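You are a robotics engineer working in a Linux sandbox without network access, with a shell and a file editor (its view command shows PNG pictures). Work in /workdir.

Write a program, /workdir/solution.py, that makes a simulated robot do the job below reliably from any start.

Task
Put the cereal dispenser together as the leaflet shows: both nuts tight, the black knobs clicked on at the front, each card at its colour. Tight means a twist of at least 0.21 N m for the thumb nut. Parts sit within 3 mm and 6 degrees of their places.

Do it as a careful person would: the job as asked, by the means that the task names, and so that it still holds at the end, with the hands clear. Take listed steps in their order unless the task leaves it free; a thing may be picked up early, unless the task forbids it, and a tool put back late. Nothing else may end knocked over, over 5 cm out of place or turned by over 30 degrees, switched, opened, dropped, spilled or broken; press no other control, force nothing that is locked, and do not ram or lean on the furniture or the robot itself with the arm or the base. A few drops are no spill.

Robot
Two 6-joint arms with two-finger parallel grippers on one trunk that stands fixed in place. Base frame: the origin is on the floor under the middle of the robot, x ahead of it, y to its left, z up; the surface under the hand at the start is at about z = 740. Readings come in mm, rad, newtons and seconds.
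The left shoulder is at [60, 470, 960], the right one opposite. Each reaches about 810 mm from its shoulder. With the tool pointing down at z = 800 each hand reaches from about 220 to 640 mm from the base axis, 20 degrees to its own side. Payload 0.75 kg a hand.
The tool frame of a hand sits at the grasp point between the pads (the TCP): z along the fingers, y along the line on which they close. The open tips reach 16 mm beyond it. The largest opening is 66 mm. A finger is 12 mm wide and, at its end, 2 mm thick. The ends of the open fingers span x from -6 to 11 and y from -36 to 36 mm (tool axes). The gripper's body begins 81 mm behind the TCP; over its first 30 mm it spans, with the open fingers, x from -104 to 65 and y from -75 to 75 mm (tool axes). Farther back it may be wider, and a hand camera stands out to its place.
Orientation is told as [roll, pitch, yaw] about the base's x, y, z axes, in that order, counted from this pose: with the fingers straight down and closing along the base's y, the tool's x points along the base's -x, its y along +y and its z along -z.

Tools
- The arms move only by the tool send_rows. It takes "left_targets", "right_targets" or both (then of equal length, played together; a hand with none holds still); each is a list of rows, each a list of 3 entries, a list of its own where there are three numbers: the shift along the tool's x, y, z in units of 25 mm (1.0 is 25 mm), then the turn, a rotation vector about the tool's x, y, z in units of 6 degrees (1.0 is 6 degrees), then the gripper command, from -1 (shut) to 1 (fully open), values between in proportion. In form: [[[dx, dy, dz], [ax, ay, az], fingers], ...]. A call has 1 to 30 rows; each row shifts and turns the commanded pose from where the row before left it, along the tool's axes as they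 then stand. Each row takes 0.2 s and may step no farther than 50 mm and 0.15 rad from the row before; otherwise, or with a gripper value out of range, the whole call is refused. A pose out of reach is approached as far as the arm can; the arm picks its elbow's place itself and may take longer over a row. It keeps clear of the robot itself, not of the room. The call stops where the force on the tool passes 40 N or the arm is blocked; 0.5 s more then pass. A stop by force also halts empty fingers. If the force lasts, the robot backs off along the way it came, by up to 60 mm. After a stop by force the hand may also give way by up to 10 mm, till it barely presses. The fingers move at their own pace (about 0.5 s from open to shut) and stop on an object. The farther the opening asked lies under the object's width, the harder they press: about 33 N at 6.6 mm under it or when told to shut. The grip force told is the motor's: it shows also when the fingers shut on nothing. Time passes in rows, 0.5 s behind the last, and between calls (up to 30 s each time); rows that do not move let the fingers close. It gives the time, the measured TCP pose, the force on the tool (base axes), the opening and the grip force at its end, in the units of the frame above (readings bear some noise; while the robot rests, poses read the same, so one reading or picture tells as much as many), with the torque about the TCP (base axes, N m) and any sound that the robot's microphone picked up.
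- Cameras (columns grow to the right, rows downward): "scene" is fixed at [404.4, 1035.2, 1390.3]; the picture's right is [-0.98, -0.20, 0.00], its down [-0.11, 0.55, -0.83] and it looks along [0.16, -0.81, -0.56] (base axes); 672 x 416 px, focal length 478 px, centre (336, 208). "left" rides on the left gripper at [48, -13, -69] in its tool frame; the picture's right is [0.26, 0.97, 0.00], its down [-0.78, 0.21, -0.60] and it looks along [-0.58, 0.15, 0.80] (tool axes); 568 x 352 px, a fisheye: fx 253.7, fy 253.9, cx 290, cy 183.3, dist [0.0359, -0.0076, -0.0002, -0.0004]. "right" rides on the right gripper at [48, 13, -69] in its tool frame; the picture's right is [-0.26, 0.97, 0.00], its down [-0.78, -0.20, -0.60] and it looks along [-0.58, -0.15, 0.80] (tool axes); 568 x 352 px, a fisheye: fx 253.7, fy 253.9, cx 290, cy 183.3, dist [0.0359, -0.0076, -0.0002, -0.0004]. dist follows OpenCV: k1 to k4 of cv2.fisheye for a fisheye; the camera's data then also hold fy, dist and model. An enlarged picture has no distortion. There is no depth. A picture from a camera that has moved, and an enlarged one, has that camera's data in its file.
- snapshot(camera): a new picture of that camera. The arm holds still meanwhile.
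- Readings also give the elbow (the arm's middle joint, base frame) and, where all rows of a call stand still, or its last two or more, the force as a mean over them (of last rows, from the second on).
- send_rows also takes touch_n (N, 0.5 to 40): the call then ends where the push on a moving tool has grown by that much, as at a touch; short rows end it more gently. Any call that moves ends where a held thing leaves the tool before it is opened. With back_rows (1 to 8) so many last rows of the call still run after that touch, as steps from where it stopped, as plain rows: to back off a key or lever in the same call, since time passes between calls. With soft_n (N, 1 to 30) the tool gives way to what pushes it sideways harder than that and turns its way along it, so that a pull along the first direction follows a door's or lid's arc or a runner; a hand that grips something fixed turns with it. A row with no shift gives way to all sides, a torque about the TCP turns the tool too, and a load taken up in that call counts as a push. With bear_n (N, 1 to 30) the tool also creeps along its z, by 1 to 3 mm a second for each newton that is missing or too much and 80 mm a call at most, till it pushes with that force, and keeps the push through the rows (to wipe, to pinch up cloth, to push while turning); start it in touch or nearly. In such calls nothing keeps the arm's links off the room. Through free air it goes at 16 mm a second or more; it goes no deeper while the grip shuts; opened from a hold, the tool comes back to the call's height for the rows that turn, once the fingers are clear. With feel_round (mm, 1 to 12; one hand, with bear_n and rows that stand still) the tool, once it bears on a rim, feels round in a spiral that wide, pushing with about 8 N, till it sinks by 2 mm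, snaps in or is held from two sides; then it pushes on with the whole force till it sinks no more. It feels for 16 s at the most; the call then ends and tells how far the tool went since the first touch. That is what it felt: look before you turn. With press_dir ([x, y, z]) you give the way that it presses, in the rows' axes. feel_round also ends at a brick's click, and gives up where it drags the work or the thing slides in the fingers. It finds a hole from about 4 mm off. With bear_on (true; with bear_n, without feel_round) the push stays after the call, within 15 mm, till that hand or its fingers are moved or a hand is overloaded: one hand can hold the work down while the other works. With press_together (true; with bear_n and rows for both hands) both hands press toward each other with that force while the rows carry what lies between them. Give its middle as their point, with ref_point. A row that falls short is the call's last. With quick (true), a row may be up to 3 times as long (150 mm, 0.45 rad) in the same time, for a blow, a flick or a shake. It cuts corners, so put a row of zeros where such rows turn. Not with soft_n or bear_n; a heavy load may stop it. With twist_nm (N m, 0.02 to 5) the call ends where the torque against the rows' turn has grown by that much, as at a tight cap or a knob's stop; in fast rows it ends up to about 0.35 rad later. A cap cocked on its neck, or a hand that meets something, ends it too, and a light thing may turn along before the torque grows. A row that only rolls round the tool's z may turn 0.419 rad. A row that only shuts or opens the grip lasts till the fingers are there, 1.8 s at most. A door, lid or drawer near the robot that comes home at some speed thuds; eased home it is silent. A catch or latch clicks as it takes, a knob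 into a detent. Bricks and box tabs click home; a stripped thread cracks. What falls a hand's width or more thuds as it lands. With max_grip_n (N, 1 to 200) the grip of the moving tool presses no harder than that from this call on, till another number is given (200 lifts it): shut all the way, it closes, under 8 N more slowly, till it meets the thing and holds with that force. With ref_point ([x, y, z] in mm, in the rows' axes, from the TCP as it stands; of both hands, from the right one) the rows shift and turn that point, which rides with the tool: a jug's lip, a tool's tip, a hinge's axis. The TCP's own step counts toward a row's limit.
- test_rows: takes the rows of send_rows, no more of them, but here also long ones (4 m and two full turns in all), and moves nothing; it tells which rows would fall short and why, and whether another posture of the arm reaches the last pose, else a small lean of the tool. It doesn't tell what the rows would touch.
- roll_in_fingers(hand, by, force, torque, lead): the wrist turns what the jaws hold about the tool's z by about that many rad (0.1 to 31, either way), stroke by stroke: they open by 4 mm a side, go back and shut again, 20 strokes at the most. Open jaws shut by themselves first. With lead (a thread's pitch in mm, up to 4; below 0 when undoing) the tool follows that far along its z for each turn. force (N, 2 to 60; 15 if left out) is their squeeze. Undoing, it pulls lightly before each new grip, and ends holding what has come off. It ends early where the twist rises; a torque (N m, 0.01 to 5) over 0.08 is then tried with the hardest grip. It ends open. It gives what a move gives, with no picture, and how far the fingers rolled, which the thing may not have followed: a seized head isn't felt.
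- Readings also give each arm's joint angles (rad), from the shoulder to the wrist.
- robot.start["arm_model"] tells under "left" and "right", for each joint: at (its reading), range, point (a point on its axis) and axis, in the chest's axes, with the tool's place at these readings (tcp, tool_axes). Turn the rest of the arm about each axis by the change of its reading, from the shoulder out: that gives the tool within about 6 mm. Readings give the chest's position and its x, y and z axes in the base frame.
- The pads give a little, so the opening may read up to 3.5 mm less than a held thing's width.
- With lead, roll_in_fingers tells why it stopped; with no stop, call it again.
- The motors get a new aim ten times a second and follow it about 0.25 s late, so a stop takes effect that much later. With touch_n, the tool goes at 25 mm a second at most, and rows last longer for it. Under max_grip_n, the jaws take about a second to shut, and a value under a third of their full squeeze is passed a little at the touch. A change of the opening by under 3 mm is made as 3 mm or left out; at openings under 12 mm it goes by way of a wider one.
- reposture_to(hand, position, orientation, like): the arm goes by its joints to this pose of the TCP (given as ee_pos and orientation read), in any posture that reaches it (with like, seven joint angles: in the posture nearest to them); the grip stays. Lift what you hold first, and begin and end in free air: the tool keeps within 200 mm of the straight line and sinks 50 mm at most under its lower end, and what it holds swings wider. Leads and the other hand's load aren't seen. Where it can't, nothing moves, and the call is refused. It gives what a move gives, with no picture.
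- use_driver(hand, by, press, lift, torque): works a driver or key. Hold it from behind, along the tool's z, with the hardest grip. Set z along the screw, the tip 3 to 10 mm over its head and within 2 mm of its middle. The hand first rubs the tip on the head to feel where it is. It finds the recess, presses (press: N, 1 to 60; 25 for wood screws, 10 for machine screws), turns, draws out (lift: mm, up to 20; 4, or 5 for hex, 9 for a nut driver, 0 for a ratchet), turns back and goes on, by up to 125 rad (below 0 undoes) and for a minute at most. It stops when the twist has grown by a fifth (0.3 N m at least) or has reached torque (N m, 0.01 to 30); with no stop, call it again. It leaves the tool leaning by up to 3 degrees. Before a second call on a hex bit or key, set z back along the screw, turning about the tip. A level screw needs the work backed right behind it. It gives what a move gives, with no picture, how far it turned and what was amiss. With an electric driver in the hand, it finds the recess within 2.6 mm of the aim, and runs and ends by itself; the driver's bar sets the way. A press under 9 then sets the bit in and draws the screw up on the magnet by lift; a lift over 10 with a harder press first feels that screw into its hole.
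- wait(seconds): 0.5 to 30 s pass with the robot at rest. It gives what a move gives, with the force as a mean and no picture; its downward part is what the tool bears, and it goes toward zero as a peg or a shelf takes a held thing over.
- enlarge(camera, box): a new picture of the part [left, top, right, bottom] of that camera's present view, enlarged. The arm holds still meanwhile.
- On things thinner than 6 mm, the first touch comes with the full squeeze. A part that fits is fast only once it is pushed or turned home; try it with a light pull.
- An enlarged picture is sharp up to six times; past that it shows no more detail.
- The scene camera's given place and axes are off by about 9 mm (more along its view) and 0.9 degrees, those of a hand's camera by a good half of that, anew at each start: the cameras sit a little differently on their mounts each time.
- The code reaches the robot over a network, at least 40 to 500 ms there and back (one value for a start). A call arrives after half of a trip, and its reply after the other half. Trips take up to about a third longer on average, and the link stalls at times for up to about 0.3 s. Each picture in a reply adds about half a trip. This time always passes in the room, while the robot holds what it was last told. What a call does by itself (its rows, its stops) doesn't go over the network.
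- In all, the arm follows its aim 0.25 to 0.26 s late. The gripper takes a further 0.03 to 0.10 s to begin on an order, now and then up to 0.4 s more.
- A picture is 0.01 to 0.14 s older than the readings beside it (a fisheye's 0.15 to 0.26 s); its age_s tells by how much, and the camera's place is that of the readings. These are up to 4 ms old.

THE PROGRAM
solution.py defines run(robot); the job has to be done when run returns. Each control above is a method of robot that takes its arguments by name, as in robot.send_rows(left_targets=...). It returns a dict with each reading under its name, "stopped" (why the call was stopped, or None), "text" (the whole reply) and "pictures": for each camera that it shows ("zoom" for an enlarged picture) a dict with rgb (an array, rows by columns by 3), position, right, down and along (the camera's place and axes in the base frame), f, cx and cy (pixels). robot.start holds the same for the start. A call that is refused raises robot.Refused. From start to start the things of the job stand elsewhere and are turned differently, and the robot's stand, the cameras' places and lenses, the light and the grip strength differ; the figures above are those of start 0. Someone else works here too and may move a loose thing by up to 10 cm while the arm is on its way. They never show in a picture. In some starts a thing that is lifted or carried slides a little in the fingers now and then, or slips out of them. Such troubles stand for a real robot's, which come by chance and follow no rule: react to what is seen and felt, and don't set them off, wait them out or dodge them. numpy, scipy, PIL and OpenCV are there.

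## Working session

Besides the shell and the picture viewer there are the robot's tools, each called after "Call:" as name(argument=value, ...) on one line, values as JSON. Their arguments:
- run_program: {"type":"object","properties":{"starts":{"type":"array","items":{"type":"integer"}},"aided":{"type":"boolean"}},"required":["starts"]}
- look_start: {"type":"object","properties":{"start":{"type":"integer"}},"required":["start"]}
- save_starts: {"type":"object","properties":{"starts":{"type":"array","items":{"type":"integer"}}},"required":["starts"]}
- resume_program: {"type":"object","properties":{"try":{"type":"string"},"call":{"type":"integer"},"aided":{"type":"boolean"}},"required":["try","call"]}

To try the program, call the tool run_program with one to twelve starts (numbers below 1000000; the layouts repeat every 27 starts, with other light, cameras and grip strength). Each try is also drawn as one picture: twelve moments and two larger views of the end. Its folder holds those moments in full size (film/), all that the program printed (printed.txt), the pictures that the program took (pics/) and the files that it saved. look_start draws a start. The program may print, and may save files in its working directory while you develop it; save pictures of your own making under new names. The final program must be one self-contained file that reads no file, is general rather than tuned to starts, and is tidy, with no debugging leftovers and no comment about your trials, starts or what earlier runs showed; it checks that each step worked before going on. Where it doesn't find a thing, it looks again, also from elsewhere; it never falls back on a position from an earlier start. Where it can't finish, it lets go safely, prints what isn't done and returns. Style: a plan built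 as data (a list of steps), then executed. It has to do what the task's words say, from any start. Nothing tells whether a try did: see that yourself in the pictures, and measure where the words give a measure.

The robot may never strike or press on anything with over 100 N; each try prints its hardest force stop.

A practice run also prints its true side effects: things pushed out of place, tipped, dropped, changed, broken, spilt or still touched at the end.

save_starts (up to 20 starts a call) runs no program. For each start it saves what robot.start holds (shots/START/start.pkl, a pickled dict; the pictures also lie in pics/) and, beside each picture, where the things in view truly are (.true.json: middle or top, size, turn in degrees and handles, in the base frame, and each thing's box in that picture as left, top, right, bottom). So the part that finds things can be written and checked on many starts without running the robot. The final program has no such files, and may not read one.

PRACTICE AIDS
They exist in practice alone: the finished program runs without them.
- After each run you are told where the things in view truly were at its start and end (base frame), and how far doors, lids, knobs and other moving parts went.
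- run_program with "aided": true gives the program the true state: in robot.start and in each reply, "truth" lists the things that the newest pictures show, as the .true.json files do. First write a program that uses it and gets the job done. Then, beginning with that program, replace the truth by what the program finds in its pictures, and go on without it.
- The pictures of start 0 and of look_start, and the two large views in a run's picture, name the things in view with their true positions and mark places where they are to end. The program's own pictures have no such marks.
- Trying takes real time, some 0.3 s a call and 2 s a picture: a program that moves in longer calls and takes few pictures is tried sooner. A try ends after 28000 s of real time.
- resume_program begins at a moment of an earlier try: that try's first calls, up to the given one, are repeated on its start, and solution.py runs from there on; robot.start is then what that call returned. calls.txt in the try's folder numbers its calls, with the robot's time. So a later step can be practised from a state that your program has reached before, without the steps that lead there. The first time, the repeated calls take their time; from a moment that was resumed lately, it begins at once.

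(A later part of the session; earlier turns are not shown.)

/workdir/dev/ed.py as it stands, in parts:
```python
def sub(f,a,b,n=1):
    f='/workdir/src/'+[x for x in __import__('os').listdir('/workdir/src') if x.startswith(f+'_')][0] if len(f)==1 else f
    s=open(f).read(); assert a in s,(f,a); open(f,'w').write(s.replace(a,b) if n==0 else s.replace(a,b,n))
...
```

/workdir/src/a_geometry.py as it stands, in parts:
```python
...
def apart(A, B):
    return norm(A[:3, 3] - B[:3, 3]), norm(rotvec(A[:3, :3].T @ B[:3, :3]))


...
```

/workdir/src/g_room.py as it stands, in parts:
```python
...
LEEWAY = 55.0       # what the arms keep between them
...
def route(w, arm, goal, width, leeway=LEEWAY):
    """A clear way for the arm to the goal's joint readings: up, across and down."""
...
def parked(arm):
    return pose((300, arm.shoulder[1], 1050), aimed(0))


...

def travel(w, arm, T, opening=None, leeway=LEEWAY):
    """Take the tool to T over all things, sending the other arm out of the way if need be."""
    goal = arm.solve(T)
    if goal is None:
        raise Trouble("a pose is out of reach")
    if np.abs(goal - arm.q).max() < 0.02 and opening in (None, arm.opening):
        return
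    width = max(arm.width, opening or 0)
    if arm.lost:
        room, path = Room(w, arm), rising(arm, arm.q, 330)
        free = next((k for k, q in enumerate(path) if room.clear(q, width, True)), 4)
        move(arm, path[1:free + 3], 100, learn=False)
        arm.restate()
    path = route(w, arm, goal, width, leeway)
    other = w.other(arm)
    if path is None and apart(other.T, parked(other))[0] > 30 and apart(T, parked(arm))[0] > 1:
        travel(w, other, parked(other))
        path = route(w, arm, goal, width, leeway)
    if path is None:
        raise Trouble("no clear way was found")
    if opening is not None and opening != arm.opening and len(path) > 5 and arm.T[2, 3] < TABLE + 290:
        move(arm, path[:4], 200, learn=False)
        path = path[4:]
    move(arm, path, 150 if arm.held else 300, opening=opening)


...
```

```bash
cd /workdir/dev && cat ed.py && python3 - <<'E'
from ed import *
sub('g','def travel(w, arm, T, opening=None, leeway=LEEWAY):\n    """Take the tool to T over all things, sending the other arm out of the way if need be."""',
 'def travel(w, arm, T, opening=None, yields=2):\n    """Take the tool to T over all things. If need be the other arm makes way, and this one first for that."""')
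sub('g','''    path = route(w, arm, goal, width, leeway)
    other = w.other(arm)
    if path is None and apart(other.T, parked(other))[0] > 30 and apart(T, parked(arm))[0] > 1:
        travel(w, other, parked(other))
        path = route(w, arm, goal, width, leeway)
    if path is None:
''','''    path, other = route(w, arm, goal, width), w.other(arm)
    if path is None and yields and apart(other.T, parked(other))[0] > 30:
        travel(w, other, parked(other), yields=yields - 1)
        path = route(w, arm, goal, width)
    path = path or route(w, arm, goal, width, 0.6 * LEEWAY)
    if path is None:
''')
E
grep -n "travel(.*leeway\|travel(.*, [0-9]*, [0-9]*)" ../src/*.py; cd ..; for s in 111 112 113 115; do echo == $s; grep -h "DROP\|found again\|posture" runs/054_start$s/log.txt | cut -c1-230 | head -42; done
```

```text
def sub(f,a,b,n=1):
    f='/workdir/src/'+[x for x in __import__('os').listdir('/workdir/src') if x.startswith(f+'_')][0] if len(f)==1 else f
    s=open(f).read(); assert a in s,(f,a); open(f,'w').write(s.replace(a,b) if n==0 else s.replace(a,b,n))
def between(f,a,b,new):
    f='/workdir/src/'+[x for x in __import__('os').listdir('/workdir/src') if x.startswith(f+'_')][0] if len(f)==1 else f
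    s=open(f).read(); i=s.index(a); j=s.index(b,i) if b else len(s); open(f,'w').write(s[:i]+new+s[j:])
== 111
[228 414s 460w] DROP pan row 9/43 from [573. 283. 905.] to ([574.0, 300.0, 749.0], 48.0, 0, [740.0, 758.0])
[234 422s 467w] found again pan 0 [574. 299.  -0.] -132 lean 0
[410 681s 780w] DROP nut row 5/15 from [ 326. -239.  878.] to ([310.0, -257.0, 747.0], 69.0, 0, [740.0, 755.0])
[418 694s 795w] posture 0:210/0.34@[ 307 -257    0]0 0:200/0.34@[ 307 -257    0]0 2:160/0.20@[ 307 -257    1]0 1:90/0.12@[ 305 -266    0]167 1:90/0.12@[ 310 -261    0]-140
[418 694s 795w] found again nut 0 [ 307. -257.    0.] 0 lean 0
[462 759s 867w] DROP nut row 11/57 from [ 252.  169. 1021.] to ([329.0, -6.0, 747.0], -118.0, 0, [740.0, 755.0])
[470 772s 883w] posture 1:140/0.08@[249 145   0]89 1:130/0.11@[249 198   0]88 1:120/0.07@[249 147   0]-91 1:100/0.12@[250 203   0]-91 2:70/0.09@[243 148   0]0
[478 790s 905w] posture 1:130/0.12@[241 293   1]-91 1:130/0.17@[219 272   0]180 1:130/0.11@[226 295   1]89 1:110/0.10@[226 295   0]-91 2:70/0.09@[223 265   0]0
[482 805s 926w] posture 1:100/0.08@[363  27  23]-93 1:90/0.09@[364  64  16]-90 1:80/0.08@[362  28  18]87 1:70/0.12@[364  68   1]87 1:60/0.06@[354  27  16]71
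[486 821s 944w] posture 1:140/0.28@[370 126  -1]177 1:130/0.25@[371 126  -1]177 1:120/0.28@[367 119  -2]-93 1:120/0.28@[367 120  -2]-93 1:110/0.13@[367 125  14]-93
[486 821s 944w] found again nut 1 [370. 126.  -0.] 177 lean 0
[577 955s 1099w] DROP wheel row 5/19 from [ 391. -312.  881.] to ([371.0, -291.0, 760.0], -2.0, 90, [740.0, 780.0])
[583 963s 1106w] found again wheel 0 [ 370. -291.   -0.] -2 lean 0
[642 1044s 1193w] DROP wheel row 11/24 from [555. 274. 928.] to ([500.0, 311.0, 760.0], 100.0, 90, [731.0, 790.0])
[648 1050s 1199w] found again wheel 0 [501. 310.   0.] 99 lean 0
[706 1139s 1300w] DROP knob row 9/40 from [ 467. -355.  907.] to ([460.0, 242.0, 751.0], -132.0, 0, [740.0, 762.0])
[714 1152s 1317w] posture 1:330/0.57@[ 454 -420    0]51 1:240/0.42@[ 452 -423    1]-135 1:240/0.42@[ 452 -424   -1]-130 1:180/0.27@[ 453 -417   -1]-41 2:70/0.12@[ 454 -415    0]0
[714 1152s 1317w] found again knob 1 [ 451. -423.    0.] 51 lean 0
[742 1205s 1375w] posture 0:330/0.45@[ 470 -404    1]0 2:230/0.33@[ 470 -404    0]0 0:200/0.25@[ 462 -401    0]0 1:150/0.15@[ 473 -409    0]-139 1:140/0.15@[ 473 -409    0]-139
[742 1205s 1375w] found again knob 0 [ 469. -404.    0.] 0 lean 0
[821 1329s 1545w] DROP knob row 8/55 from [413. 266. 973.] to ([630.0, 260.0, 756.0], -69.0, 90, [736.0, 776.0])
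[828 1342s 1560w] posture 1:20/0.03@[398 308   0]-160 1:20/0.03@[430 296   0]24 1:10/0.03@[402 304   0]15 1:10/0.03@[374 292   0]-147 0:10/0.03@[377 289   0]0
[835 1358s 1581w] posture 1:50/0.07@[405 381   0]74 1:40/0.04@[405 383   0]167 1:40/0.04@[405 385   0]-14 1:30/0.03@[394 384   0]75 1:20/0.05@[397 396  19]163
[839 1374s 1599w] posture 1:190/0.17@[440 370  17]75 1:160/0.16@[438 371  16]-102 1:160/0.15@[438 359  15]75 1:140/0.15@[438 368  12]-104 1:100/0.16@[433 363   0]-100
[843 1391s 1620w] posture 1:150/0.23@[406 117  12]87 1:120/0.22@[427 117  15]177 1:120/0.16@[411 118  12]-3 1:100/0.16@[436 122   0]178 1:70/0.11@[429  68  14]-93
[843 1391s 1620w] found again knob 1 [406. 117.  11.] 87 lean 1
[863 1426s 1653w] DROP hopper row 11/21 from [ 560. -156.  969.] to ([538.0, -314.0, 788.0], -50.0, 90, [740.0, 836.0])
[871 1439s 1666w] posture 1:10/0.02@[ 473 -120   18]1
[879 1455s 1685w] posture 1:120/0.10@[ 526 -323    0]129 1:110/0.10@[ 542 -309    0]-52 1:110/0.09@[ 519 -328    0]-51 0:100/0.09@[ 533 -319    0]-144 0:100/0.09@[ 533 -318    0]127
[884 1467s 1697w] posture 1:10/0.03@[458 -21  14]-8 1:0/0.02@[454 -21  15]173
[889 1479s 1710w] posture
[896 1496s 1726w] posture 1:70/0.07@[291 -68   0]87 1:60/0.05@[294 -35   0]86 1:50/0.05@[300 -66   0]-94 1:40/0.05@[299 -35   0]-94
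[913 1532s 1770w] posture 0:80/0.03@[ 277 -440   15]-0 0:80/0.03@[ 277 -442   16]90 0:80/0.03@[ 277 -442   15]180 0:80/0.03@[ 277 -444   16]-89 1:80/0.04@[ 263 -438    0]-90
[918 1544s 1783w] posture 0:100/0.03@[282  10   0]-91 0:90/0.03@[282   9   0]-1 0:90/0.03@[282  10   0]89 0:90/0.03@[282   8   0]179 1:90/0.04@[294 -33   0]87
[922 1556s 1794w] posture 1:160/0.11@[466 386  14]74 1:140/0.07@[473 413  12]75 0:90/0.08@[456 371   9]-104 0:90/0.08@[462 374  12]76 1:80/0.07@[465 387  14]-106
[927 1571s 1808w] posture 1:120/0.05@[ 357 -464   12]-154 0:70/0.03@[ 278 -463   13]-2 0:70/0.03@[ 278 -464   10]-92 0:70/0.03@[ 278 -465   13]87 0:60/0.04@[ 279 -503    0]178
[931 1586s 1820w] posture 1:50/0.08@[443  95  13]-179
[936 1598s 1833w] posture 1:70/0.03@[283 289  -1]90 0:60/0.03@[283 147   0]180 0:60/0.02@[283 175   0]179 0:60/0.03@[283 147   0]-90 0:60/0.03@[283 145   0]-1
[940 1611s 1846w] posture 1:80/0.04@[281 -44   0]90 1:70/0.04@[287  11   0]94 1:60/0.04@[288  10   0]-90 1:50/0.03@[289 -40   0]-90
[945 1623s 1862w] posture 1:160/0.12@[458 389  19]76 0:120/0.14@[453 369  16]76 0:120/0.14@[453 369  18]-15 1:90/0.08@[458 381  15]166 1:60/0.06@[461 388  16]-14
[945 1623s 1862w] found again hopper 0 [453. 369.  15.] 76 lean 3
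[969 1663s 1902w] posture 1:140/0.09@[465 394  17]75 1:110/0.06@[457 363  15]75 1:90/0.06@[455 371  14]165 0:50/0.08@[497 363  15]165 0:50/0.07@[497 363  14]-105
== 112
[430 669s 759w] DROP bridge row 6/22 from [ 526. -225.  867.] to ([524.0, -256.0, 746.0], -161.0, 0, [740.0, 752.0])
[436 675s 765w] found again bridge 0 [ 526. -256.    0.] 19 lean 0
[492 744s 845w] DROP nut row 5/27 from [300. 146. 877.] to ([292.0, 149.0, 747.0], -116.0, 0, [740.0, 755.0])
[500 760s 862w] posture 0:140/0.29@[294 150   0]0 2:120/0.19@[295 149   2]0 1:70/0.11@[294 156   0]-1 1:70/0.11@[297 146   0]-143 1:70/0.11@[290 146   0]126
[500 760s 862w] found again nut 0 [293. 151.   0.] 0 lean 0
[523 802s 903w] posture 2:210/0.36@[344 127   1]0 0:160/0.34@[344 128   5]0 2:140/0.24@[343 131  12]0 0:140/0.30@[343 127  -2]0 1:90/0.16@[344 134   1]171
[523 802s 903w] found again nut 2 [342. 128.   0.] 0 lean 0
[545 843s 944w] posture 0:150/0.32@[309 152   0]0 2:130/0.20@[309 152   1]0 1:110/0.17@[366 117  17]-92 1:90/0.13@[366 117  17]-92 1:90/0.10@[373 128  -1]-3
[545 843s 944w] found again nut 0 [308. 153.   0.] 0 lean 0
[624 951s 1070w] DROP nut row 10/15 from [ 398. -164.  897.] to ([372.0, -176.0, 747.0], -124.0, 0, [740.0, 755.0])
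[632 963s 1096w] posture 2:250/0.31@[ 375 -176    8]0 2:230/0.28@[ 375 -176    8]0 0:190/0.33@[ 374 -176    0]0 0:180/0.31@[ 376 -176    3]0 0:180/0.31@[ 374 -175    1]0
[632 963s 1097w] found again nut 2 [ 376. -176.    8.] 0 lean 19
[659 1024s 1155w] posture 2:240/0.32@[ 387 -177    7]0 2:240/0.32@[ 388 -177    7]0 0:220/0.36@[ 388 -177    0]0 0:210/0.35@[ 388 -177    1]0 0:210/0.34@[ 388 -177    1]0
[659 1024s 1156w] found again nut 2 [ 385. -176.   13.] 0 lean 2
[671 1055s 1192w] posture 0:300/0.49@[ 385 -177    7]0 2:280/0.34@[ 388 -177    7]0 2:260/0.33@[ 385 -177   12]0 0:220/0.35@[ 388 -177    0]0 0:200/0.33@[ 388 -177    2]0
[671 1055s 1192w] found again nut 0 [ 385. -176.    9.] 0 lean 1
[706 1121s 1262w] posture 1:140/0.10@[ 420 -153   15]-2 1:130/0.07@[ 426 -154   16]-2 1:130/0.10@[ 412 -153   16]-2 1:120/0.16@[ 396 -147   16]88 1:120/0.22@[ 365 -151    0]2
[714 1142s 1289w] posture 2:300/0.41@[ 368 -304    9]0 2:260/0.36@[ 371 -305    1]0 2:250/0.34@[ 371 -305    3]0 0:190/0.35@[ 367 -304    8]0 0:180/0.32@[ 371 -305   -1]0
[714 1142s 1289w] found again nut 2 [ 369. -303.    9.] 0 lean 1
[887 1391s 1577w] DROP knob row 13/60 from [ 399.  391. 1027.] to ([563.0, 351.0, 751.0], -54.0, 0, [740.0, 762.0])
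[894 1403s 1592w] posture 0:240/0.42@[444 369   0]0 2:170/0.33@[444 369   0]0 1:120/0.16@[436 370  -1]128 1:100/0.15@[441 366  -1]-52 1:100/0.14@[441 366  -1]-52
[894 1403s 1592w] found again knob 0 [442. 369.   0.] 0 lean 0
[972 1512s 1759w] DROP knob row 11/41 from [ 445. -418.  908.] to ([563.0, 351.0, 751.0], -54.0, 0, [740.0, 762.0])
[980 1524s 1781w] posture 1:50/0.04@[ 494 -400    0]98 1:40/0.04@[ 494 -400    0]97 1:40/0.01@[ 486 -414   18]14 1:40/0.04@[ 494 -399    0]112 1:40/0.04@[ 483 -395   16]-168
[988 1544s 1801w] posture 0:130/0.14@[ 357 -310    0]0 1:110/0.13@[ 358 -313    0]80 1:110/0.13@[ 358 -314    0]79 2:110/0.14@[ 357 -310    0]0 2:110/0.14@[ 367 -315    0]0
[993 1560s 1823w] posture 1:320/0.41@[ 529 -515    0]94 1:320/0.43@[ 527 -518   10]93 1:320/0.42@[ 529 -515    0]94 1:320/0.42@[ 529 -515    1]94 1:310/0.42@[ 529 -515    1]94
[993 1560s 1823w] found again knob 1 [ 529. -515.    0.] 94 lean 0
[1019 1605s 1874w] posture 1:350/0.48@[ 439 -498    1]-15 1:350/0.48@[ 440 -498    1]-15 0:130/0.16@[ 440 -498    0]0 0:130/0.15@[ 440 -498    0]0 2:130/0.16@[ 438 -499    0]0
[1019 1605s 1874w] found again knob 1 [ 440. -498.   -0.] -15 lean 0
[1048 1663s 1939w] posture 0:310/0.41@[ 446 -487    1]0 2:210/0.30@[ 446 -487    0]0 1:160/0.16@[ 442 -490    0]-48 1:160/0.14@[ 442 -490    0]133 0:100/0.13@[ 439 -481    0]0
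[1048 1663s 1939w] found again knob 0 [ 446. -487.    0.] 0 lean 0
[1123 1773s 2097w] DROP hopper row 12/28 from [467. 179. 971.] to ([427.0, 291.0, 789.0], -180.0, 0, [740.0, 838.0])
[1131 1785s 2110w] posture 1:120/0.07@[522 225  12]75 1:60/0.06@[520 219   9]165 1:60/0.06@[519 229  15]-15 0:50/0.09@[563 236  13]73 0:40/0.09@[566 235  12]-106
[1139 1800s 2126w] posture 1:130/0.09@[260 243   0]175 1:130/0.14@[254 249  -1]84 0:120/0.19@[239 238   0]-96 0:120/0.19@[239 238   0]174 0:120/0.18@[239 238   0]84
[1139 1800s 2126w] found again hopper 1 [253. 255.  -0.] 84 lean 0
[1148 1817s 2144w] posture 0:150/0.14@[236 238   0]83 0:150/0.14@[232 239   0]174 0:130/0.13@[231 239   0]-96 0:130/0.13@[232 239   0]-7 1:120/0.08@[251 268   0]85
[1148 1817s 2144w] found again hopper 0 [242. 238.   0.] 83 lean 0
[1174 1854s 2182w] posture 0:140/0.14@[236 239   0]-6 0:140/0.13@[236 239   0]174 0:140/0.13@[236 239   0]84 0:140/0.13@[236 239   0]-96 1:80/0.07@[248 254   0]76
[1174 1854s 2182w] found again hopper 0 [242. 238.   0.] -6 lean 0
[1200 1890s 2218w] posture 0:140/0.14@[236 238   0]-6 0:140/0.14@[236 238   0]84 0:140/0.13@[236 238   0]174 0:140/0.13@[236 238   0]-96 1:80/0.07@[248 254   0]76
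[1200 1890s 2218w] found again hopper 0 [242. 238.   0.] -6 lean 0
[1237 1945s 2270w] posture 0:140/0.14@[236 238   0]84 0:140/0.14@[236 238   0]174 0:140/0.14@[236 238   0]-96 0:140/0.14@[236 238   0]-6 1:80/0.07@[248 254   0]76
== 113
[457 775s 872w] DROP nut row 7/25 from [ 291. -247.  878.] to ([273.0, -260.0, 747.0], 99.0, 0, [740.0, 755.0])
[465 789s 890w] posture 0:200/0.33@[ 274 -262   -1]0 2:180/0.22@[ 274 -261    1]0 1:140/0.25@[ 329 -253   19]-1 1:100/0.14@[ 329 -229   15]-0 1:100/0.13@[ 329 -242   15]180
[465 789s 890w] found again nut 0 [ 274. -261.    0.] 0 lean 0
[486 828s 925w] DROP nut row 4/16 from [264. 108. 866.] to ([261.0, 107.0, 747.0], -81.0, 0, [740.0, 755.0])
[493 841s 940w] posture 0:170/0.35@[263 106   0]0 2:120/0.20@[264 105   2]0 1:80/0.13@[257 108  -1]72 1:80/0.11@[257 108  -1]72 1:70/0.11@[264 113  -1]-10
[493 841s 940w] found again nut 0 [262. 108.   0.] 0 lean 0
[541 918s 1027w] DROP chute row 12/20 from [411. 101. 956.] to ([235.0, 148.0, 769.0], 170.0, 90, [740.0, 798.0])
[548 933s 1040w] posture 1:50/0.06@[427  58  12]-87 1:50/0.09@[371 121  19]3 2:50/0.08@[448 128  19]-85 2:50/0.09@[442  71  13]-88 1:50/0.13@[426  66  15]91
[555 950s 1060w] posture 1:240/0.59@[237 147   0]-11 2:210/0.52@[237 147   0]-11 2:170/0.27@[232 124   0]169 2:100/0.17@[237 150   0]170 2:90/0.15@[232 123   0]-11
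[555 950s 1061w] found again chute 1 [237. 146.  -0.] -11 lean 0
== 115
[176 344s 375w] found again stand 0 [424.  17.   0.] -93 lean 0
[344 590s 679w] DROP bridge row 10/30 from [485. 397. 937.] to ([462.0, 421.0, 752.0], 62.0, 4, [740.0, 765.0])
[350 600s 687w] found again bridge 0 [469. 421.   0.] -119 lean 0
[376 651s 738w] found again bridge 0 [469. 420.   0.] -119 lean 0
[429 732s 829w] DROP nut row 9/15 from [384. 161. 895.] to ([384.0, 201.0, 753.0], -57.0, 90, [734.0, 772.0])
[436 747s 847w] posture 1:230/0.40@[390 201   0]123 1:220/0.40@[390 201   0]123 1:120/0.11@[359 150  20]87 1:90/0.04@[358 121  20]87 1:90/0.14@[379 156  14]-3
[436 747s 847w] found again nut 1 [389. 201.   0.] 123 lean 0
[457 788s 896w] posture 1:220/0.35@[458 263   1]104 1:220/0.34@[458 263   1]104 2:80/0.13@[464 263   0]0 0:60/0.11@[459 265   1]0 0:60/0.12@[464 263   0]0
[457 788s 896w] found again nut 1 [457. 264.   0.] 104 lean 0
[482 838s 949w] posture 0:160/0.34@[458 265   1]0 2:120/0.19@[459 264   2]0 2:120/0.19@[458 265   1]0 1:80/0.11@[456 272   1]22 1:70/0.12@[459 258  -1]-175
[482 838s 949w] found again nut 0 [456. 266.   0.] 0 lean 0
[504 880s 989w] posture 1:130/0.17@[435 111  16]177 1:110/0.18@[435 114  16]-3 1:100/0.22@[431 111  14]176 1:100/0.12@[435 111  12]-3 1:80/0.04@[442 167   0]-3
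[511 898s 1008w] posture 2:220/0.36@[439 264   1]0 0:150/0.32@[439 264  -2]0 1:90/0.13@[433 262   0]105 1:80/0.13@[432 263   0]103 1:80/0.14@[433 261   1]-75
[511 898s 1008w] found again nut 2 [437. 265.   0.] 0 lean 0
[536 948s 1066w] posture 1:250/0.38@[494 314   0]15 2:90/0.15@[495 310   1]0 0:80/0.16@[492 309   1]0 0:80/0.16@[494 311  -1]0 2:30/0.03@[491 336   0]0
[536 948s 1066w] found again nut 1 [493. 314.   0.] 15 lean 0
[560 999s 1121w] posture 0:180/0.39@[493 315   1]0 2:120/0.19@[493 315   1]0 2:120/0.19@[495 317   0]0 1:80/0.12@[491 322   1]25 1:70/0.12@[489 321  -1]-152
[560 999s 1121w] found again nut 0 [491. 316.   0.] 0 lean 0
[606 1068s 1193w] DROP nut row 6/41 from [255. -61. 916.] to ([251.0, -56.0, 747.0], -80.0, 0, [740.0, 755.0])
[614 1082s 1210w] posture 0:210/0.34@[255 -56   0]0 0:210/0.34@[256 -56   0]0 1:190/0.19@[275 -92  12]45 2:180/0.22@[256 -56   2]0 2:180/0.22@[256 -56   0]0
[614 1082s 1210w] found again nut 0 [256. -57.   0.] 0 lean 0
[635 1123s 1249w] posture 0:220/0.37@[256 -56   0]0 1:200/0.21@[275 -93  12]44 2:180/0.22@[257 -55   1]0 1:160/0.11@[286 -82  12]47 1:110/0.11@[272 -95  13]-134
[635 1123s 1249w] found again nut 0 [256. -56.   0.] 0 lean 0
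[859 1487s 1661w] DROP knob row 10/51 from [ 331. -218. 1030.] to ([394.0, 411.0, 751.0], 77.0, 0, [740.0, 762.0])
[868 1504s 1682w] posture
[876 1523s 1705w] posture 1:90/0.03@[ 337 -183   18]150 1:80/0.03@[ 342 -186    0]-30 1:70/0.03@[ 338 -185   13]-30 1:60/0.02@[ 284 -170    1]-31 1:50/0.02@[ 284 -171    1]149
[881 1541s 1728w] posture 1:130/0.17@[ 372 -312    0]-130 1:130/0.17@[ 371 -311    0]-128 1:120/0.10@[ 409 -342   18]55 1:120/0.08@[ 371 -316   20]-124 1:110/0.17@[ 370 -311    0]51
[886 1560s 1750w] posture 1:110/0.04@[ 373 -237   18]59 1:90/0.08@[ 375 -233   18]151 1:80/0.03@[ 354 -196    0]-29 1:80/0.08@[ 374 -233   12]-30 1:80/0.09@[ 379 -237    0]149
[894 1581s 1782w] posture 1:180/0.10@[ 347 -350   14]55 1:150/0.09@[ 362 -368   13]146 1:140/0.17@[ 380 -379   15]56 1:110/0.13@[ 344 -356   21]57 1:110/0.14@[ 349 -364    0]-36
[899 1602s 1805w] posture 1:150/0.15@[ 344 -357   19]-124 1:150/0.15@[ 344 -356   19]-124 1:130/0.14@[ 340 -353   17]56 1:130/0.14@[ 344 -362    0]-35 1:90/0.07@[ 344 -350    0]55
[904 1621s 1824w] posture 1:90/0.05@[215 -61   0]89 1:90/0.05@[217 -28   0]-90 1:90/0.05@[216 -27   0]-95 1:90/0.03@[216 -61   0]-95 0:30/0.01@[222 -13   0]0
[913 1646s 1854w] posture 1:190/0.17@[ 343 -350   13]56 1:180/0.23@[ 345 -359   13]145 1:160/0.15@[ 336 -352   15]-35 1:150/0.20@[ 346 -357   13]-34 1:130/0.09@[ 353 -300    0]-29
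[913 1646s 1854w] found again knob 1 [ 346. -359.   13.] 145 lean 7
[921 1673s 1889w] posture 1:160/0.15@[ 339 -353   17]-35 1:140/0.18@[ 348 -359   10]-34 1:130/0.17@[ 343 -355   -1]-125 1:130/0.13@[ 346 -351   -1]-125 1:120/0.12@[ 361 -369   14]-35
[929 1696s 1913w] posture 1:100/0.03@[ 214 -458    0]-90 1:100/0.03@[ 214 -370    0]-89 1:100/0.03@[ 214 -374    0]-92 1:100/0.03@[ 214 -373    0]-89 0:40/0.02@[ 220 -373    0]0
[934 1712s 1931w] posture 1:120/0.04@[ 373 -235   15]59 1:90/0.08@[ 376 -234   20]-31 1:90/0.03@[ 360 -202    0]59 1:90/0.08@[ 376 -234   20]150 1:80/0.03@[ 355 -196    0]-29
[939 1730s 1952w] posture 1:100/0.03@[ 212 -429    0]-87 1:100/0.03@[ 212 -454    0]-86 1:100/0.03@[ 212 -453    0]-86 1:100/0.03@[ 212 -402    0]-87 0:50/0.06@[ 220 -496    0]0
[947 1752s 1976w] posture 1:120/0.14@[ 215 -541    1]-91 1:120/0.14@[ 215 -541    1]-90 1:110/0.12@[ 213 -541    1]88 0:60/0.08@[ 222 -509    0]0 2:60/0.08@[ 222 -539    0]0
[952 1767s 2000w] posture 1:150/0.09@[ 368 -315   10]55 1:130/0.14@[ 370 -320   20]-124 1:120/0.16@[ 371 -312    0]54 1:110/0.15@[ 372 -313   -1]-128 1:110/0.13@[ 409 -345   15]-123
[957 1786s 2025w] posture 1:160/0.15@[ 361 -368   15]146 1:160/0.15@[ 361 -368   15]145 1:150/0.15@[ 344 -356   20]-124 1:130/0.12@[ 342 -355   15]146 1:120/0.13@[ 344 -362    0]146
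[962 1807s 2045w] posture 1:160/0.17@[ 217 -506    0]-89 1:140/0.10@[ 216 -499    0]-90 1:140/0.14@[ 216 -506   -1]90 1:130/0.10@[ 216 -499    0]-90 0:70/0.09@[ 220 -506    0]0
[970 1829s 2070w] posture 1:70/0.03@[ 357 -198    0]-30 1:50/0.04@[ 357 -195    0]149 1:40/0.04@[ 350 -200    0]-120 1:40/0.04@[ 350 -200    0]60 2:40/0.05@[ 355 -202    0]0
```

```bash
cd /workdir && cat src/d_vision.py; sed -n 150,237p src/c_parts.py
```

```text
# ------------------------------------------------------------------------------------------------
# Vision: find shapes on the table, and fit their edges to pictures.
# ------------------------------------------------------------------------------------------------

PIXEL = 0.5     # a fisheye's centre is told from a pixel's corner


class View:
    """A picture with its camera's pose T. Blinds are (shape, pose in the camera's frame)."""

    def __init__(self, picture, camera=None):
        self.picture, self.camera, self.blinds = picture, camera, []
        self.q = self.stray = None
        self.rgb = np.ascontiguousarray(picture["rgb"])
        self.height, self.width = self.rgb.shape[:2]
        u, _, v = np.linalg.svd(np.array([picture[k] for k in ("right", "down", "along")]).T)
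        self.told = pose(picture["position"], u @ v)
        self.T = self.told if camera is None else camera.T
        self.f, self.fisheye = float(picture["f"]), picture.get("model") == "fisheye"
        self.levels = {}

    def tones(self, level=0):
        """The picture on a scale that lifts dark tones, smoothed for steps of 2 ** level pixels."""
        if level not in self.levels:
            if level == 0:
                self.levels[0] = cv2.GaussianBlur(np.log(self.rgb.astype(np.float32) + 22), (0, 0), 0.7)
            else:
                self.levels[level] = cv2.GaussianBlur(self.tones(), (0, 0), 0.5 * 2 ** level)
        return self.levels[level]

    def project(self, points):
        c = (np.asarray(points, float) - self.T[:3, 3]) @ self.T[:3, :3]
        p = self.picture
        if self.fisheye:
            r = np.hypot(c[..., 0], c[..., 1]) + 1e-9
            t = np.arctan2(r, c[..., 2])
            k = p["dist"]
            s = t * (1 + t * t * (k[0] + t * t * (k[1] + t * t * (k[2] + t * t * k[3])))) / r
            s = np.where(t < 1.06, s, 1e3)
            return np.stack([p["f"] * s * c[..., 0] + p["cx"], p["fy"] * s * c[..., 1] + p["cy"]], -1) - PIXEL
        z = np.maximum(c[..., 2], 1e-3)
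        return np.stack([self.f * c[..., 0] / z + p["cx"], self.f * c[..., 1] / z + p["cy"]], -1)

    def inside(self, uv, border=3):
        return ((uv[..., 0] > border) & (uv[..., 0] < self.width - 1 - border)
                & (uv[..., 1] > border) & (uv[..., 1] < self.height - 1 - border))

    def sees(self, points, own=(), others=()):
        """Which points are in the picture and not hidden by these (shape, pose) pairs."""
        seen = self.inside(self.project(points))
        blinds = [(shape, self.T @ T, 1.5) for shape, T in self.blinds]
        for shape, T, margin in [(*o, -0.35) for o in own] + blinds + [(*o, 0.8) for o in others]:
            if seen.any() and not shape.clear:
                back = inv(T)
                seen[seen] = ~shape.hides(apply(back, self.T[:3, 3]), apply(back, points[seen]), margin)
        return seen

    def read(self, image, uv):
        flat = np.clip(uv, -1e4, 1e4).reshape(-1, uv.shape[-2], 2).astype(np.float32)
        got = cv2.remap(image, flat, None, cv2.INTER_LINEAR, borderMode=cv2.BORDER_REPLICATE)
        return got.reshape(uv.shape[:-1] + image.shape[2:])

    def colour(self, points, own, others):
        """The median colour at those of a body's points that can be seen, or None."""
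        points = points[self.sees(points, [own], others)]
        return np.median(self.read(self.rgb, self.project(points)), 0) if len(points) > 2 else None

    def edge_points(self, bodies, others, most):
        """Points spread evenly over the visible edges, with the edges' directions."""
        eye = self.T[:3, 3]
        ends = np.concatenate([apply(T, shape.segments(apply(inv(T), eye))) for shape, T in bodies])
        steps = np.linspace(0, 1, 9)[None, :, None]
        fine = ends[:, :1] + (ends[:, 1:] - ends[:, :1]) * steps
        uv = self.project(fine)
        pixels = np.minimum(norm(np.diff(uv, axis=1), axis=2), 300)
        pixels *= self.inside(uv[:, 1:], -60) | self.inside(uv[:, :-1], -60)
        total = np.cumsum(pixels.ravel())
        if total[-1] < 30:
            return np.zeros((0, 3)), np.zeros((0, 3))
        marks = np.arange(1.5, total[-1], max(3.0, total[-1] / most))
        piece = np.searchsorted(total, marks)
        share = 1 - (total[piece] - marks) / pixels.ravel()[piece]
        edge = piece // 8
        way = ends[edge, 1] - ends[edge, 0]
        points = ends[edge, 0] + way * ((piece % 8 + share) / 8)[:, None]
        seen = self.sees(points, bodies, others)
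        return points[seen], (way / norm(way, axis=1, keepdims=True))[seen]

    def gauge(self, points, ways, pivot):
        """Pixels, edge normals, and how far each point moves along its normal with a twist."""
        uv = self.project(points)
        slope = np.stack([self.project(points + 0.05 * e) - uv for e in np.eye(3)], 2) / 0.05
        tangent = np.einsum("nij,nj->ni", slope, ways)
        tangent /= norm(tangent, axis=1, keepdims=True) + 1e-9
        normal = tangent[:, ::-1] * [1, -1]
        pull = np.clip(np.einsum("ni,nij->nj", normal, slope), -60, 60)
        return uv, normal, np.c_[pull, np.cross(points - pivot, pull)]

    def crossings(self, uv, normal, reach, level, keep=5):
        """The strongest picture edges along each normal: their offsets (pixels) and strengths."""
        step = 2 ** level
        k = np.arange(-reach - 2, reach + 3) * step
        tangent = normal[:, ::-1] * [-1, 1]
        line = uv[:, None] + k[None, :, None] * normal[:, None]
        rows = [self.read(self.tones(level), line + s * step * tangent[:, None]) for s in (-2, -1, 0, 1, 2)]
        mean = sum(rows) / 5
        across = norm(mean[:, 2:] - mean[:, :-2], axis=2)
        lengthwise = norm(rows[4] + rows[3] - rows[1] - rows[0], axis=2)[:, 1:-1] / 3
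        a, b, c = across[:, :-2], across[:, 1:-1], across[:, 2:]
        backdrop = cv2.blur(across, (11, 1))[:, 1:-1]
        power = np.maximum(0, np.minimum(b - 1.6 * lengthwise[:, 1:-1], 2 * (b - 0.8 * backdrop)) - 0.004)
        strength = power / (power + 0.03) * ((b > a) & (b >= c) & self.inside(line[:, 2:-2], 1))
        offset = k[2:-2] + step * np.clip((a - c) / (2 * (a - 2 * b + c) - 1e-9), -0.5, 0.5)
        best = np.argsort(-strength, axis=1)[:, :keep]
        return np.take_along_axis(offset, best, 1), np.take_along_axis(strength, best, 1)


@dataclass
class Fit:
    move: np.ndarray        # the rigid motion that lays the bodies onto the pictures
    info: np.ndarray        # what the pictures alone tell about a twist about the pivot
    twist: np.ndarray       # the twist that the pictures alone ask for, times info
    match: float            # mean strength of the picture edges right under the model's edges
    count: int              # how many edge points were looked at
    firm: float = 0.0       # the match of those edges that fix the worst matched direction


def fit(views, bodies, pivot, cov, others=(), most=700, starts=24):
    """Move the bodies (shape, pose) as one, within the covariance, onto the pictures' edges."""
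    rng = np.random.default_rng(1)
    values, vectors = np.linalg.eigh(cov)
    root = vectors * np.sqrt(np.maximum(values, 1e-12))
    z = np.zeros(6)
    scale = 1.0
    for stage in range(4):
        move = motion(root @ z, pivot)
        placed = [(shape, move @ T) for shape, T in bodies]
        parts = []
        for view in views:
            points, ways = view.edge_points(placed, others, most if stage else most * 2 // 3)
            if len(points) < 6:
                continue
            uv, normal, J = view.gauge(points, ways, apply(move, pivot))
            doubt = scale * float(np.percentile(norm(J @ root, axis=1), 70))
            wanted = 2.8 * doubt + 3 if stage < 2 else 5
            level = int(np.clip(math.ceil(math.log2(wanted / 30)), 0, 3))
            offset, strength = view.crossings(uv, normal, int(min(40, wanted / 2 ** level + 2)), level)
            blur = np.hypot(0.8 * 2 ** level, 0.22 * norm(J[:, :3], axis=1))
            parts.append((J, offset, strength, blur, np.full(len(J), doubt)))
        if not parts:
            return Fit(np.eye(4), np.zeros((6, 6)), np.zeros(6), 0.0, 0)
        J, offset, strength, blur, doubt = (np.concatenate(p) for p in zip(*parts))
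        G = J @ root
        share = min(0.25, 60 / len(J))

        def assign(steps, width):
            miss = (offset - (steps @ G.T)[..., None]).astype(np.float32)
            return miss, strength * np.exp(-0.5 * (miss / width[:, None].astype(np.float32)) ** 2)

        def worth(steps, width):
            return share * assign(steps, width)[1].max(2).sum(1) - 0.25 * ((steps + z) ** 2).sum(1)

        steps = np.zeros((1, 6))
        widths = [1.6 * blur, blur, blur, blur]
        if stage < 2:
            wide = np.maximum(0.3 * doubt, 1.5 * blur)
            guesses = rng.normal(size=(12 * starts, 6)) * scale * rng.uniform(0.4, 1.3, (12 * starts, 1))
            steps = np.vstack([steps, guesses[np.argsort(-worth(guesses, wide))[:starts >> stage]]])
            widths = [wide ** (1 - t) * blur ** t for t in (0, 0, 0.2, 0.4, 0.6, 0.8, 1, 1)]
        for width in widths:
            miss, near = assign(steps, width)
            near = near ** 2
            total = near.sum(2)
            pull = (near * miss).sum(2) / (total + 1e-9)
            weight = share * total / (total + 0.05) / width ** 2
            H = np.einsum("mn,ni,nj->mij", weight, G, G, optimize=True) + np.eye(6)
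            steps = steps + 1.3 * np.linalg.solve(H, ((weight * pull) @ G - steps - z)[..., None])[..., 0]
        best = steps[np.argmax(worth(steps, blur))]
        z = z + best
        scale *= 0.35
    info = (J.T * weight[0]) @ J
    twist = root @ z
    under = assign(best[None], blur)[1].max(2)[0]
    shares = np.square(J[:, :3] / (norm(J[:, :3], axis=1, keepdims=True) + 1e-9) @ bodies[0][1][:3, :3]).T
    firm = ((shares @ under + 4 * under.mean()) / (shares.sum(1) + 4)).min()
    return Fit(motion(twist, pivot), info, info @ twist + np.linalg.pinv(root.T) @ z, float(under.mean()), len(J), float(firm))


class Floor:
    """The edges that some views show on level planes over a window (x0, x1, y0, y1) of the table."""

    def __init__(self, views, window, cell=2.0, others=()):
        self.views, self.cell, self.others, self.fields = views, cell, others, {}
        self.xs, self.ys = np.arange(window[0], window[1], cell), np.arange(window[2], window[3], cell)

    def field(self, z):
        """Edge strength times the cosine and sine of twice the direction, z over the table."""
        if z in self.fields:
            return self.fields[z]
        size = len(self.xs), len(self.ys)
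        xs, ys = (v[0] + self.cell * (1.5 + 4 * np.arange(-(-len(v) // 4))) for v in (self.xs, self.ys))
        grid = np.stack([*np.meshgrid(xs, ys), np.full((len(ys), len(xs)), TABLE + z)], -1)
        total, weights = np.zeros((size[1], size[0], 2), np.float32), np.full(size[::-1], 0.25, np.float32)

        def fine(coarse):
            return cv2.resize(coarse.astype(np.float32), None, fx=4, fy=4)[:size[1], :size[0]]

        for view in self.views:
            seen = view.sees(grid.reshape(-1, 3), others=self.others).reshape(grid.shape[:2])
            seen = cv2.erode(seen.astype(np.uint8), np.ones((3, 3), np.uint8))
            if seen.sum() < 4:
                continue
            rays = grid - view.T[:3, 3]
            pixels = self.cell * view.f * np.abs(rays[..., 2]) ** 0.5 / norm(rays, axis=2) ** 1.5
            level = int(np.clip(round(math.log2(np.median(pixels[seen > 0]))), 0, 2))
            image = view.read(view.tones(level), fine(view.project(grid)))
            gx, gy = cv2.Sobel(image, cv2.CV_32F, 1, 0, scale=0.25), cv2.Sobel(image, cv2.CV_32F, 0, 1, scale=0.25)
            a, b = (cv2.transform(m, np.ones((1, 3), np.float32)) for m in (gx * gx - gy * gy, 2 * gx * gy))
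            square = cv2.magnitude(a, b) + 1e-9
            power = np.maximum(0, np.sqrt(square) - 0.9 * cv2.blur(np.sqrt(square), (7, 7)) - 0.002)
            weight = fine(seen * np.minimum(1, pixels) ** 2)
            total += cv2.merge([a, b]) * (weight * power / (power + 0.02) / square)[..., None]
            weights += weight
        self.fields[z] = cv2.split(cv2.GaussianBlur(total / weights[..., None], (0, 0), 0.9))
        return self.fields[z]

    def search(self, kind, count, level=0):
        """The likeliest upright poses of such a thing at this height over the table, best first, with their scores."""
        ends = np.array(kind.shape.outline, float)
        reach = norm(ends[..., :2], axis=2).max()
        pad = int(reach / self.cell) + 2
        length = norm(ends[:, 1] - ends[:, 0], axis=1)
        marks = (np.arange(72) + 0.5) * length.sum() / 72
        edge = np.searchsorted(np.cumsum(length), marks)
        way = (ends[edge, 1] - ends[edge, 0]) / length[edge, None]
        points = ends[edge, 1] - way * (np.cumsum(length)[edge] - marks)[:, None]
        heights = level + 3 * (points[:, 2] / 3).round()
        fields = {z: [np.pad(part, pad) for part in self.field(z)] for z in np.unique(heights)}
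        rows, columns = len(self.ys), len(self.xs)
        best, best_yaw = np.full((rows, columns), -1e9, np.float32), np.zeros((rows, columns), np.float32)
        first, span = (-110 * DEG, 40 * DEG) if kind is LEAFLET else (0, kind.period)
        turns = max(1, math.ceil(span * reach / (2.6 * self.cell)))
        for yaw in first + np.arange(turns) * span / turns:
            total = np.zeros((rows, columns), np.float32)
            cells = np.rint(points @ rz(yaw).T / self.cell).astype(int) + pad
            phase = 2 * (np.arctan2(way[:, 1], way[:, 0]) + yaw) + math.pi
            for (i, j, _), z, a in zip(cells, heights, phase):
                for part, factor in zip(fields[z], (math.cos(a), math.sin(a))):
                    cv2.scaleAdd(part[j:j + rows, i:i + columns], factor, total, total)
            best_yaw[total > best] = yaw
            best = np.maximum(best, total)
        return self.peaks(best / len(points), best_yaw, count, np.clip(0.4 * reach, 16, 60), level)

    def blots(self, radius, count, level):
        """The places where edges of all directions lie thickest, best first, with their scores."""
        a, b = self.field(level + 12)
        a, b, both = (cv2.GaussianBlur(part, (0, 0), 0.5 * radius / self.cell) for part in (a, b, cv2.magnitude(a, b)))
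        return self.peaks(both - cv2.magnitude(a, b), np.zeros_like(a), count, 2 * radius, level)

    def peaks(self, scores, yaws, count, spacing, level):
        found = []
        for _ in range(count):
            j, i = np.unravel_index(np.argmax(scores), scores.shape)
            found.append((float(scores[j, i]), shifted(on_table(self.xs[i], self.ys[j], float(yaws[j, i])), level * UP)))
            cv2.circle(scores, (int(i), int(j)), int(spacing / self.cell), -1e9, -1)
        return found

def hopper_shape():
    s = Shape(clear=True)
    for half, z, outline in ((48, 98, True), (45, 98, True), (32.4, 0, True), (26.3, 10, True), (29.3, 10, False)):
        s.loop(rect(half, half, z), outline)
    s.sides(rect(47.2, 47.2, 45), rect(47.2, 47.2, 98))
    s.sides(rect(29.2, 29.2, 11.3), rect(47.2, 47.2, 45))
    s.sides(rect(31.6, 31.6, 0), rect(31.6, 31.6, 11.3))
    s.frame(48, 48, [(0, 45, 0, 45)], 45, 98)
    s.solid(rect(32.4, 32.4, 0), rect(32.4, 32.4, 12), rect(48, 48, 45))
    return s


def lid_shape():
    s = Shape()
    s.loop(rect(50, 50, 10.9), True)
    s.loop(rect(50, 50, 7.7))
    s.loop(rect(43.5, 43.5, 0))
    s.block(-50, 50, -50, 50, 7.7, 10.9)
    s.block(-43.5, 43.5, -43.5, 43.5, 0, 7.7)
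    for r, low, high in ((7.9, 10.9, 18.7), (11.8, 18.7, 31.6)):
        s.rod((0, 0, low), (0, 0, high), r)
        s.ring((0, 0, low), r)
    s.ring((0, 0, 31.6), 11.8, outline=True)
    return s


def leaflet_shape():
    s = Shape()
    low, high = np.array([(-210.4, 0, 2), (210.4, 0, 2)]), np.array([(-210.4, 157, 253), (210.4, 157, 253)])
    s.loop(np.vstack([low, high[::-1]]))
    s.outline += [tuple(low), tuple(high)]
    steps = [low + (high - low) * k / 6 for k in range(7)]
    for a, b in zip(steps, steps[1:]):
        s.solid(a, b, a * [1, 1, 0], b * [1, 1, 0])
    return s


@dataclass(eq=False)
class Kind:
    name: str
    shape: Shape
    period: float       # the turn about its upright after which it looks the same; 0 if it is round
    count: int
    plain: float = 1.0  # how plainly its edges show
    after: object = None        # of a toppled thing: its kind when it is turned one step toward upright,
    step: np.ndarray = None     # and that kind's frame in this one's

    def toppled(self, R, period=2 * math.pi):
        """The kind of the same thing as it rests after falling over by R."""
        low, high = self.shape.moved(pose(R=R)).bounds
        step = pose(-np.r_[(low + high)[:2] / 2, low[2]], R)
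        return replace(self, shape=self.shape.moved(step), period=period, after=self, step=step)

    def variants(self, T):
        """The poses that the thing can't be told apart in."""
        turns = round(2 * math.pi / self.period) if self.period else 1
        return [T @ pose(R=rz(k * self.period)) for k in range(turns)]

    def footprint(self, T):
        (x0, y0, _), (x1, y1, _) = self.shape.bounds
        corners = circle((0, 0, 0), x1, n=8) if not self.period else [(x0, y0, 0), (x1, y0, 0), (x1, y1, 0), (x0, y1, 0)]
        return apply(T, corners)[:, :2]


STAND = Kind("stand", stand_shape(), 2 * math.pi, 1)
BRIDGE = Kind("bridge", bridge_shape(), math.pi, 1)
PAN = Kind("pan", pan_shape(), math.pi, 1)
FULL_RACK = Kind("rack", full_rack_shape(), math.pi, 1)
RACK = Kind("rack", box_shape(40, 42, 16), math.pi, 1)
CARD = Kind("card", box_shape(27.9, 1.85, 42), 2 * math.pi, 2)
NUT = Kind("nut", nut_shape(), 0, 2)
CHUTE = Kind("chute", chute_shape(), math.pi, 2)
WHEEL = Kind("wheel", wheel_shape(), 2 * math.pi, 2)
KNOB = Kind("knob", knob_shape(), 0, 2)
HOPPER = Kind("hopper", hopper_shape(), math.pi / 2, 2, 0.65)
LID = Kind("lid", lid_shape(), math.pi / 2, 2)
LEAFLET = Kind("leaflet", leaflet_shape(), 2 * math.pi, 1)
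BUILT = Kind("dispenser", box_shape(141, 40, 200), math.pi, 1)
KIT = STAND, BRIDGE, PAN, LID, CHUTE, FULL_RACK, WHEEL, HOPPER, KNOB, NUT
NUT_ON_RIM, KNOB_ON_RIM = (kind.toppled(rx(90 * DEG)) for kind in (NUT, KNOB))
TOPPLED = (NUT_ON_RIM, KNOB_ON_RIM, NUT_ON_RIM.toppled(rx(90 * DEG), 0), KNOB_ON_RIM.toppled(rx(90 * DEG), 0),
           CHUTE.toppled(rx(90 * DEG)), CHUTE.toppled(rx(90 * DEG) @ rz(90 * DEG)), HOPPER.toppled(rx(71.5 * DEG)))


def postures(kind):
    """The kinds of one thing in all ways that it may come to rest."""
    return [other for other in (*KIT, *TOPPLED) if other.name == kind.name and kind is not RACK] or [kind]
```

```bash
cd /workdir && grep -H "left the tool\|slipped" runs/05[012]_*/printed.txt | cut -c1-170; ls dev | tr '\n' ' '; nproc; df -h /workdir | tail -1
```

```text
runs/051_start105/printed.txt:crumb pan in its recess: the right arm stopped: stopped in row 7 (right hand): the held thing left the tool; the commanded pose is now the m
runs/051_start97/printed.txt:first lid on its hopper: the left arm stopped: stopped in row 6 (left hand): the held thing left the tool; the commanded pose is now the meas
runs/052_start108/printed.txt:first hopper on its chute: the right arm stopped: stopped in row 7 (right hand): the held thing left the tool; the commanded pose is now the
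runs/052_start108/printed.txt:first hopper on its chute: the right arm stopped: stopped in row 8 (right hand): the held thing left the tool; the commanded pose is now the
runs/052_start117/printed.txt:second thumb nut on its stud: the left arm stopped: stopped in row 10 (left hand): the held thing left the tool; the commanded pose is now t
KEEP __pycache__ base.py build.py calib.pkl calib.py calib2.py droptest.py ed.py fake.py fakefrom.py fall fd.py fd2.py fing.py fing2.py fing3.py fing4.py fkfit.py fv.py harness.py hy.py hy2.py lay.py lg lib.py lowered.py m8.py m8b.py m8c.py m8d.py meas.py measure.py mv1.py mv2.py nutdrop.py panev.py panev2.py panev3.py panev4.py panfit.py pecks.py pmodels.py post.py q1.py rect.py remodel.py s12.py show.py sl slid.py slid2.py slip.py solution_051.py stub.py t1.py t118.py t2.py t3.py t4.py t5.py t6.py t7.py tr v8.py vf.py wr0.py wr1.py wr2.py wr3.py wr4.py 2
/dev/vda        252G   23G   59G  28% /
```

```bash
cd /workdir && awk -F'[][ ]' '$2>=500 && $2<=537' runs/054_start112/log.txt | cut -c1-260; echo; awk -F'[][ ]' '$2>=482 && $2<=496' runs/054_start115/log.txt | cut -c1-260;  echo; awk -F'[][ ]' '$2>=596 && $2<=626' runs/054_start115/log.txt | cut -c1-260
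```

```text
[500 760s 862w] posture 0:140/0.29@[294 150   0]0 2:120/0.19@[295 149   2]0 1:70/0.11@[294 156   0]-1 1:70/0.11@[297 146   0]-143 1:70/0.11@[290 146   0]126
[500 760s 862w] found again nut 0 [293. 151.   0.] 0 lean 0
[500 760s 863w] ways nut 16 (0.6, 'left', 0, array([446., 107.])) None
[505 771s 872w] . see nut all 0.72 0.71 [-0.6 -2.2  3.   0.8 -0.2  5. ] leftZ 0.75 0.72/414 [-0.2 -1.   2.8  0.5 -0.1 -0.8] sceneZ 0.59 0.57/55 [ 0.5 -1.   0.1  0.2 -0.   0.3]
[510 779s 878w] gripped nut left tilt 0 width 28.0 of 28 33.5
[512 781s 881w] . see nut all 0.77 0.76 [-0.4 -1.  -1.   0.2  0.   2.7] leftZ 0.77 0.75/343 [-0.1 -0.4 -0.4  0.2  0.1  1.2]
[512 781s 881w] in hand nut [ 1.  -0.1  1.  -0.2 -0.1 -1.2] [0.73]
[513 783s 883w] CALL send_rows stopped in row 6 (left hand): the held thing left the tool; the commanded pose is now the measured one | left joints allow a turn about the tool's z of: [4.887, -1.047] stopped in row 6 (left hand): the held thing left the tool; 
[513 783s 883w] SAY first thumb nut on its stud the left arm stopped: stopped in row 6 (left hand): the held thing left the tool; the commanded pose is now the measured one
[523 802s 903w] posture 2:210/0.36@[344 127   1]0 0:160/0.34@[344 128   5]0 2:140/0.24@[343 131  12]0 0:140/0.30@[343 127  -2]0 1:90/0.16@[344 134   1]171
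[523 802s 903w] found again nut 2 [342. 128.   0.] 0 lean 0
[523 802s 904w] turn up nut 6 0 3.5 left 0 [300. 100.] False
[528 816s 915w] . see nut all 0.65 0.60 [ 2.7 -2.2  3.  -0.4  0.3  7.1] leftZ 0.65 0.61/508 [ 1.1 -1.2  2.9 -0.4  0.2  3.6]
[533 824s 921w] gripped nut left tilt 0 width 25.8 of 28 33.1
[535 826s 924w] . see nut all 0.63 0.59 [ 1.2  0.3 -0.3  0.3  0.3 -4.7] leftZ 0.61 0.56/447 [ 0.5  0.2 -0.1  0.3  0.3 -3. ]
[535 826s 925w] in hand nut [ 1.2 -0.1  0.3  0.3 -0.3  2.8] [0.55]
[536 828s 927w] CALL send_rows stopped in row 5 (left hand): the held thing left the tool; the commanded pose is now the measured one | left joints allow a turn about the tool's z of: [0.873, -5.061] stopped in row 5 (left hand): the held thing left the tool; 
[536 828s 927w] SAY first thumb nut on its stud the left arm stopped: stopped in row 5 (left hand): the held thing left the tool; the commanded pose is now the measured one

[482 838s 949w] posture 0:160/0.34@[458 265   1]0 2:120/0.19@[459 264   2]0 2:120/0.19@[458 265   1]0 1:80/0.11@[456 272   1]22 1:70/0.12@[459 258  -1]-175
[482 838s 949w] found again nut 0 [456. 266.   0.] 0 lean 0
[482 838s 950w] ways nut 42 (0.0, 'left', 0, array([451., 141.])) None
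[487 848s 959w] . see nut all 0.69 0.67 [ 0.1 -0.5  2.6  0.  -0.6  6.7] leftZ 0.73 0.68/413 [ 0.1 -0.3  2.5  0.1 -0.6  3.9] sceneZ 0.40 0.26/23 [ 1.5 -0.4  0.1  0.   0.2 -0.1]
[492 857s 965w] gripped nut left tilt 0 width 25.9 of 28 30.9
[494 859s 968w] . see nut all 0.65 0.64 [ 0.1 -0.2  0.4  0.3 -0.3 -5. ] leftZ 0.66 0.64/299 [ 0.1 -0.1  0.1  0.2 -0.2 -3.6]
[494 859s 968w] in hand nut [-0.2 -0.  -0.4 -0.3 -0.2  3.4] [0.62]
[495 863s 972w] CALL send_rows stopped in row 10 (left hand): the held thing left the tool; the commanded pose is now the measured one | left joints allow a turn about the tool's z of: [3.142, -2.793] heard: thud stopped in row 10 (left hand): the held thing l
[495 863s 972w] SOUND send_rows 'thud'
[495 863s 972w] SAY first thumb nut on its stud the left arm stopped: stopped in row 10 (left hand): the held thing left the tool; the commanded pose is now the measured one

[599 1059s 1183w] gripped nut right tilt 0 width 26.0 of 28 31.0
[601 1061s 1186w] . see nut all 0.67 0.63 [-0.3  0.8  0.8  0.1 -0.3  3.5] rightZ 0.65 0.61/312 [-0.3  0.4  0.3  0.  -0.2  2.7]
[601 1061s 1186w] in hand nut [-0.7  0.3 -0.8  0.2 -0.2 -2.5] [0.59]
[602 1064s 1189w] SOUND send_rows 'thud'
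[606 1068s 1193w] DROP nut row 6/41 from [255. -61. 916.] to ([251.0, -56.0, 747.0], -80.0, 0, [740.0, 755.0])
[606 1068s 1193w] SAY second thumb nut on its stud dropped
[614 1082s 1210w] posture 0:210/0.34@[255 -56   0]0 0:210/0.34@[256 -56   0]0 1:190/0.19@[275 -92  12]45 2:180/0.22@[256 -56   2]0 2:180/0.22@[256 -56   0]0
[614 1082s 1210w] found again nut 0 [256. -57.   0.] 0 lean 0
[614 1082s 1210w] ways nut 36 (0.1, 'right', 0, array([ 436., -109.])) None
[618 1094s 1219w] . see nut all 0.66 0.63 [-0.6 -0.9  2.9  0.3 -0.2 -6.4] rightZ 0.64 0.61/415 [-0.2 -0.3  2.5  0.3 -0.3 -1.5]
[624 1104s 1226w] gripped nut right tilt 0 width 25.9 of 28 31.1
[625 1106s 1228w] CALL send_rows stopped in row 6 (right hand): the held thing left the tool; the commanded pose is now the measured one | right joints allow a turn about the tool's z of: [3.142, -2.793] stopped in row 6 (right hand): the held thing left the t
[625 1106s 1228w] SAY second thumb nut on its stud the right arm stopped: stopped in row 6 (right hand): the held thing left the tool; the commanded pose is now the measured one
```

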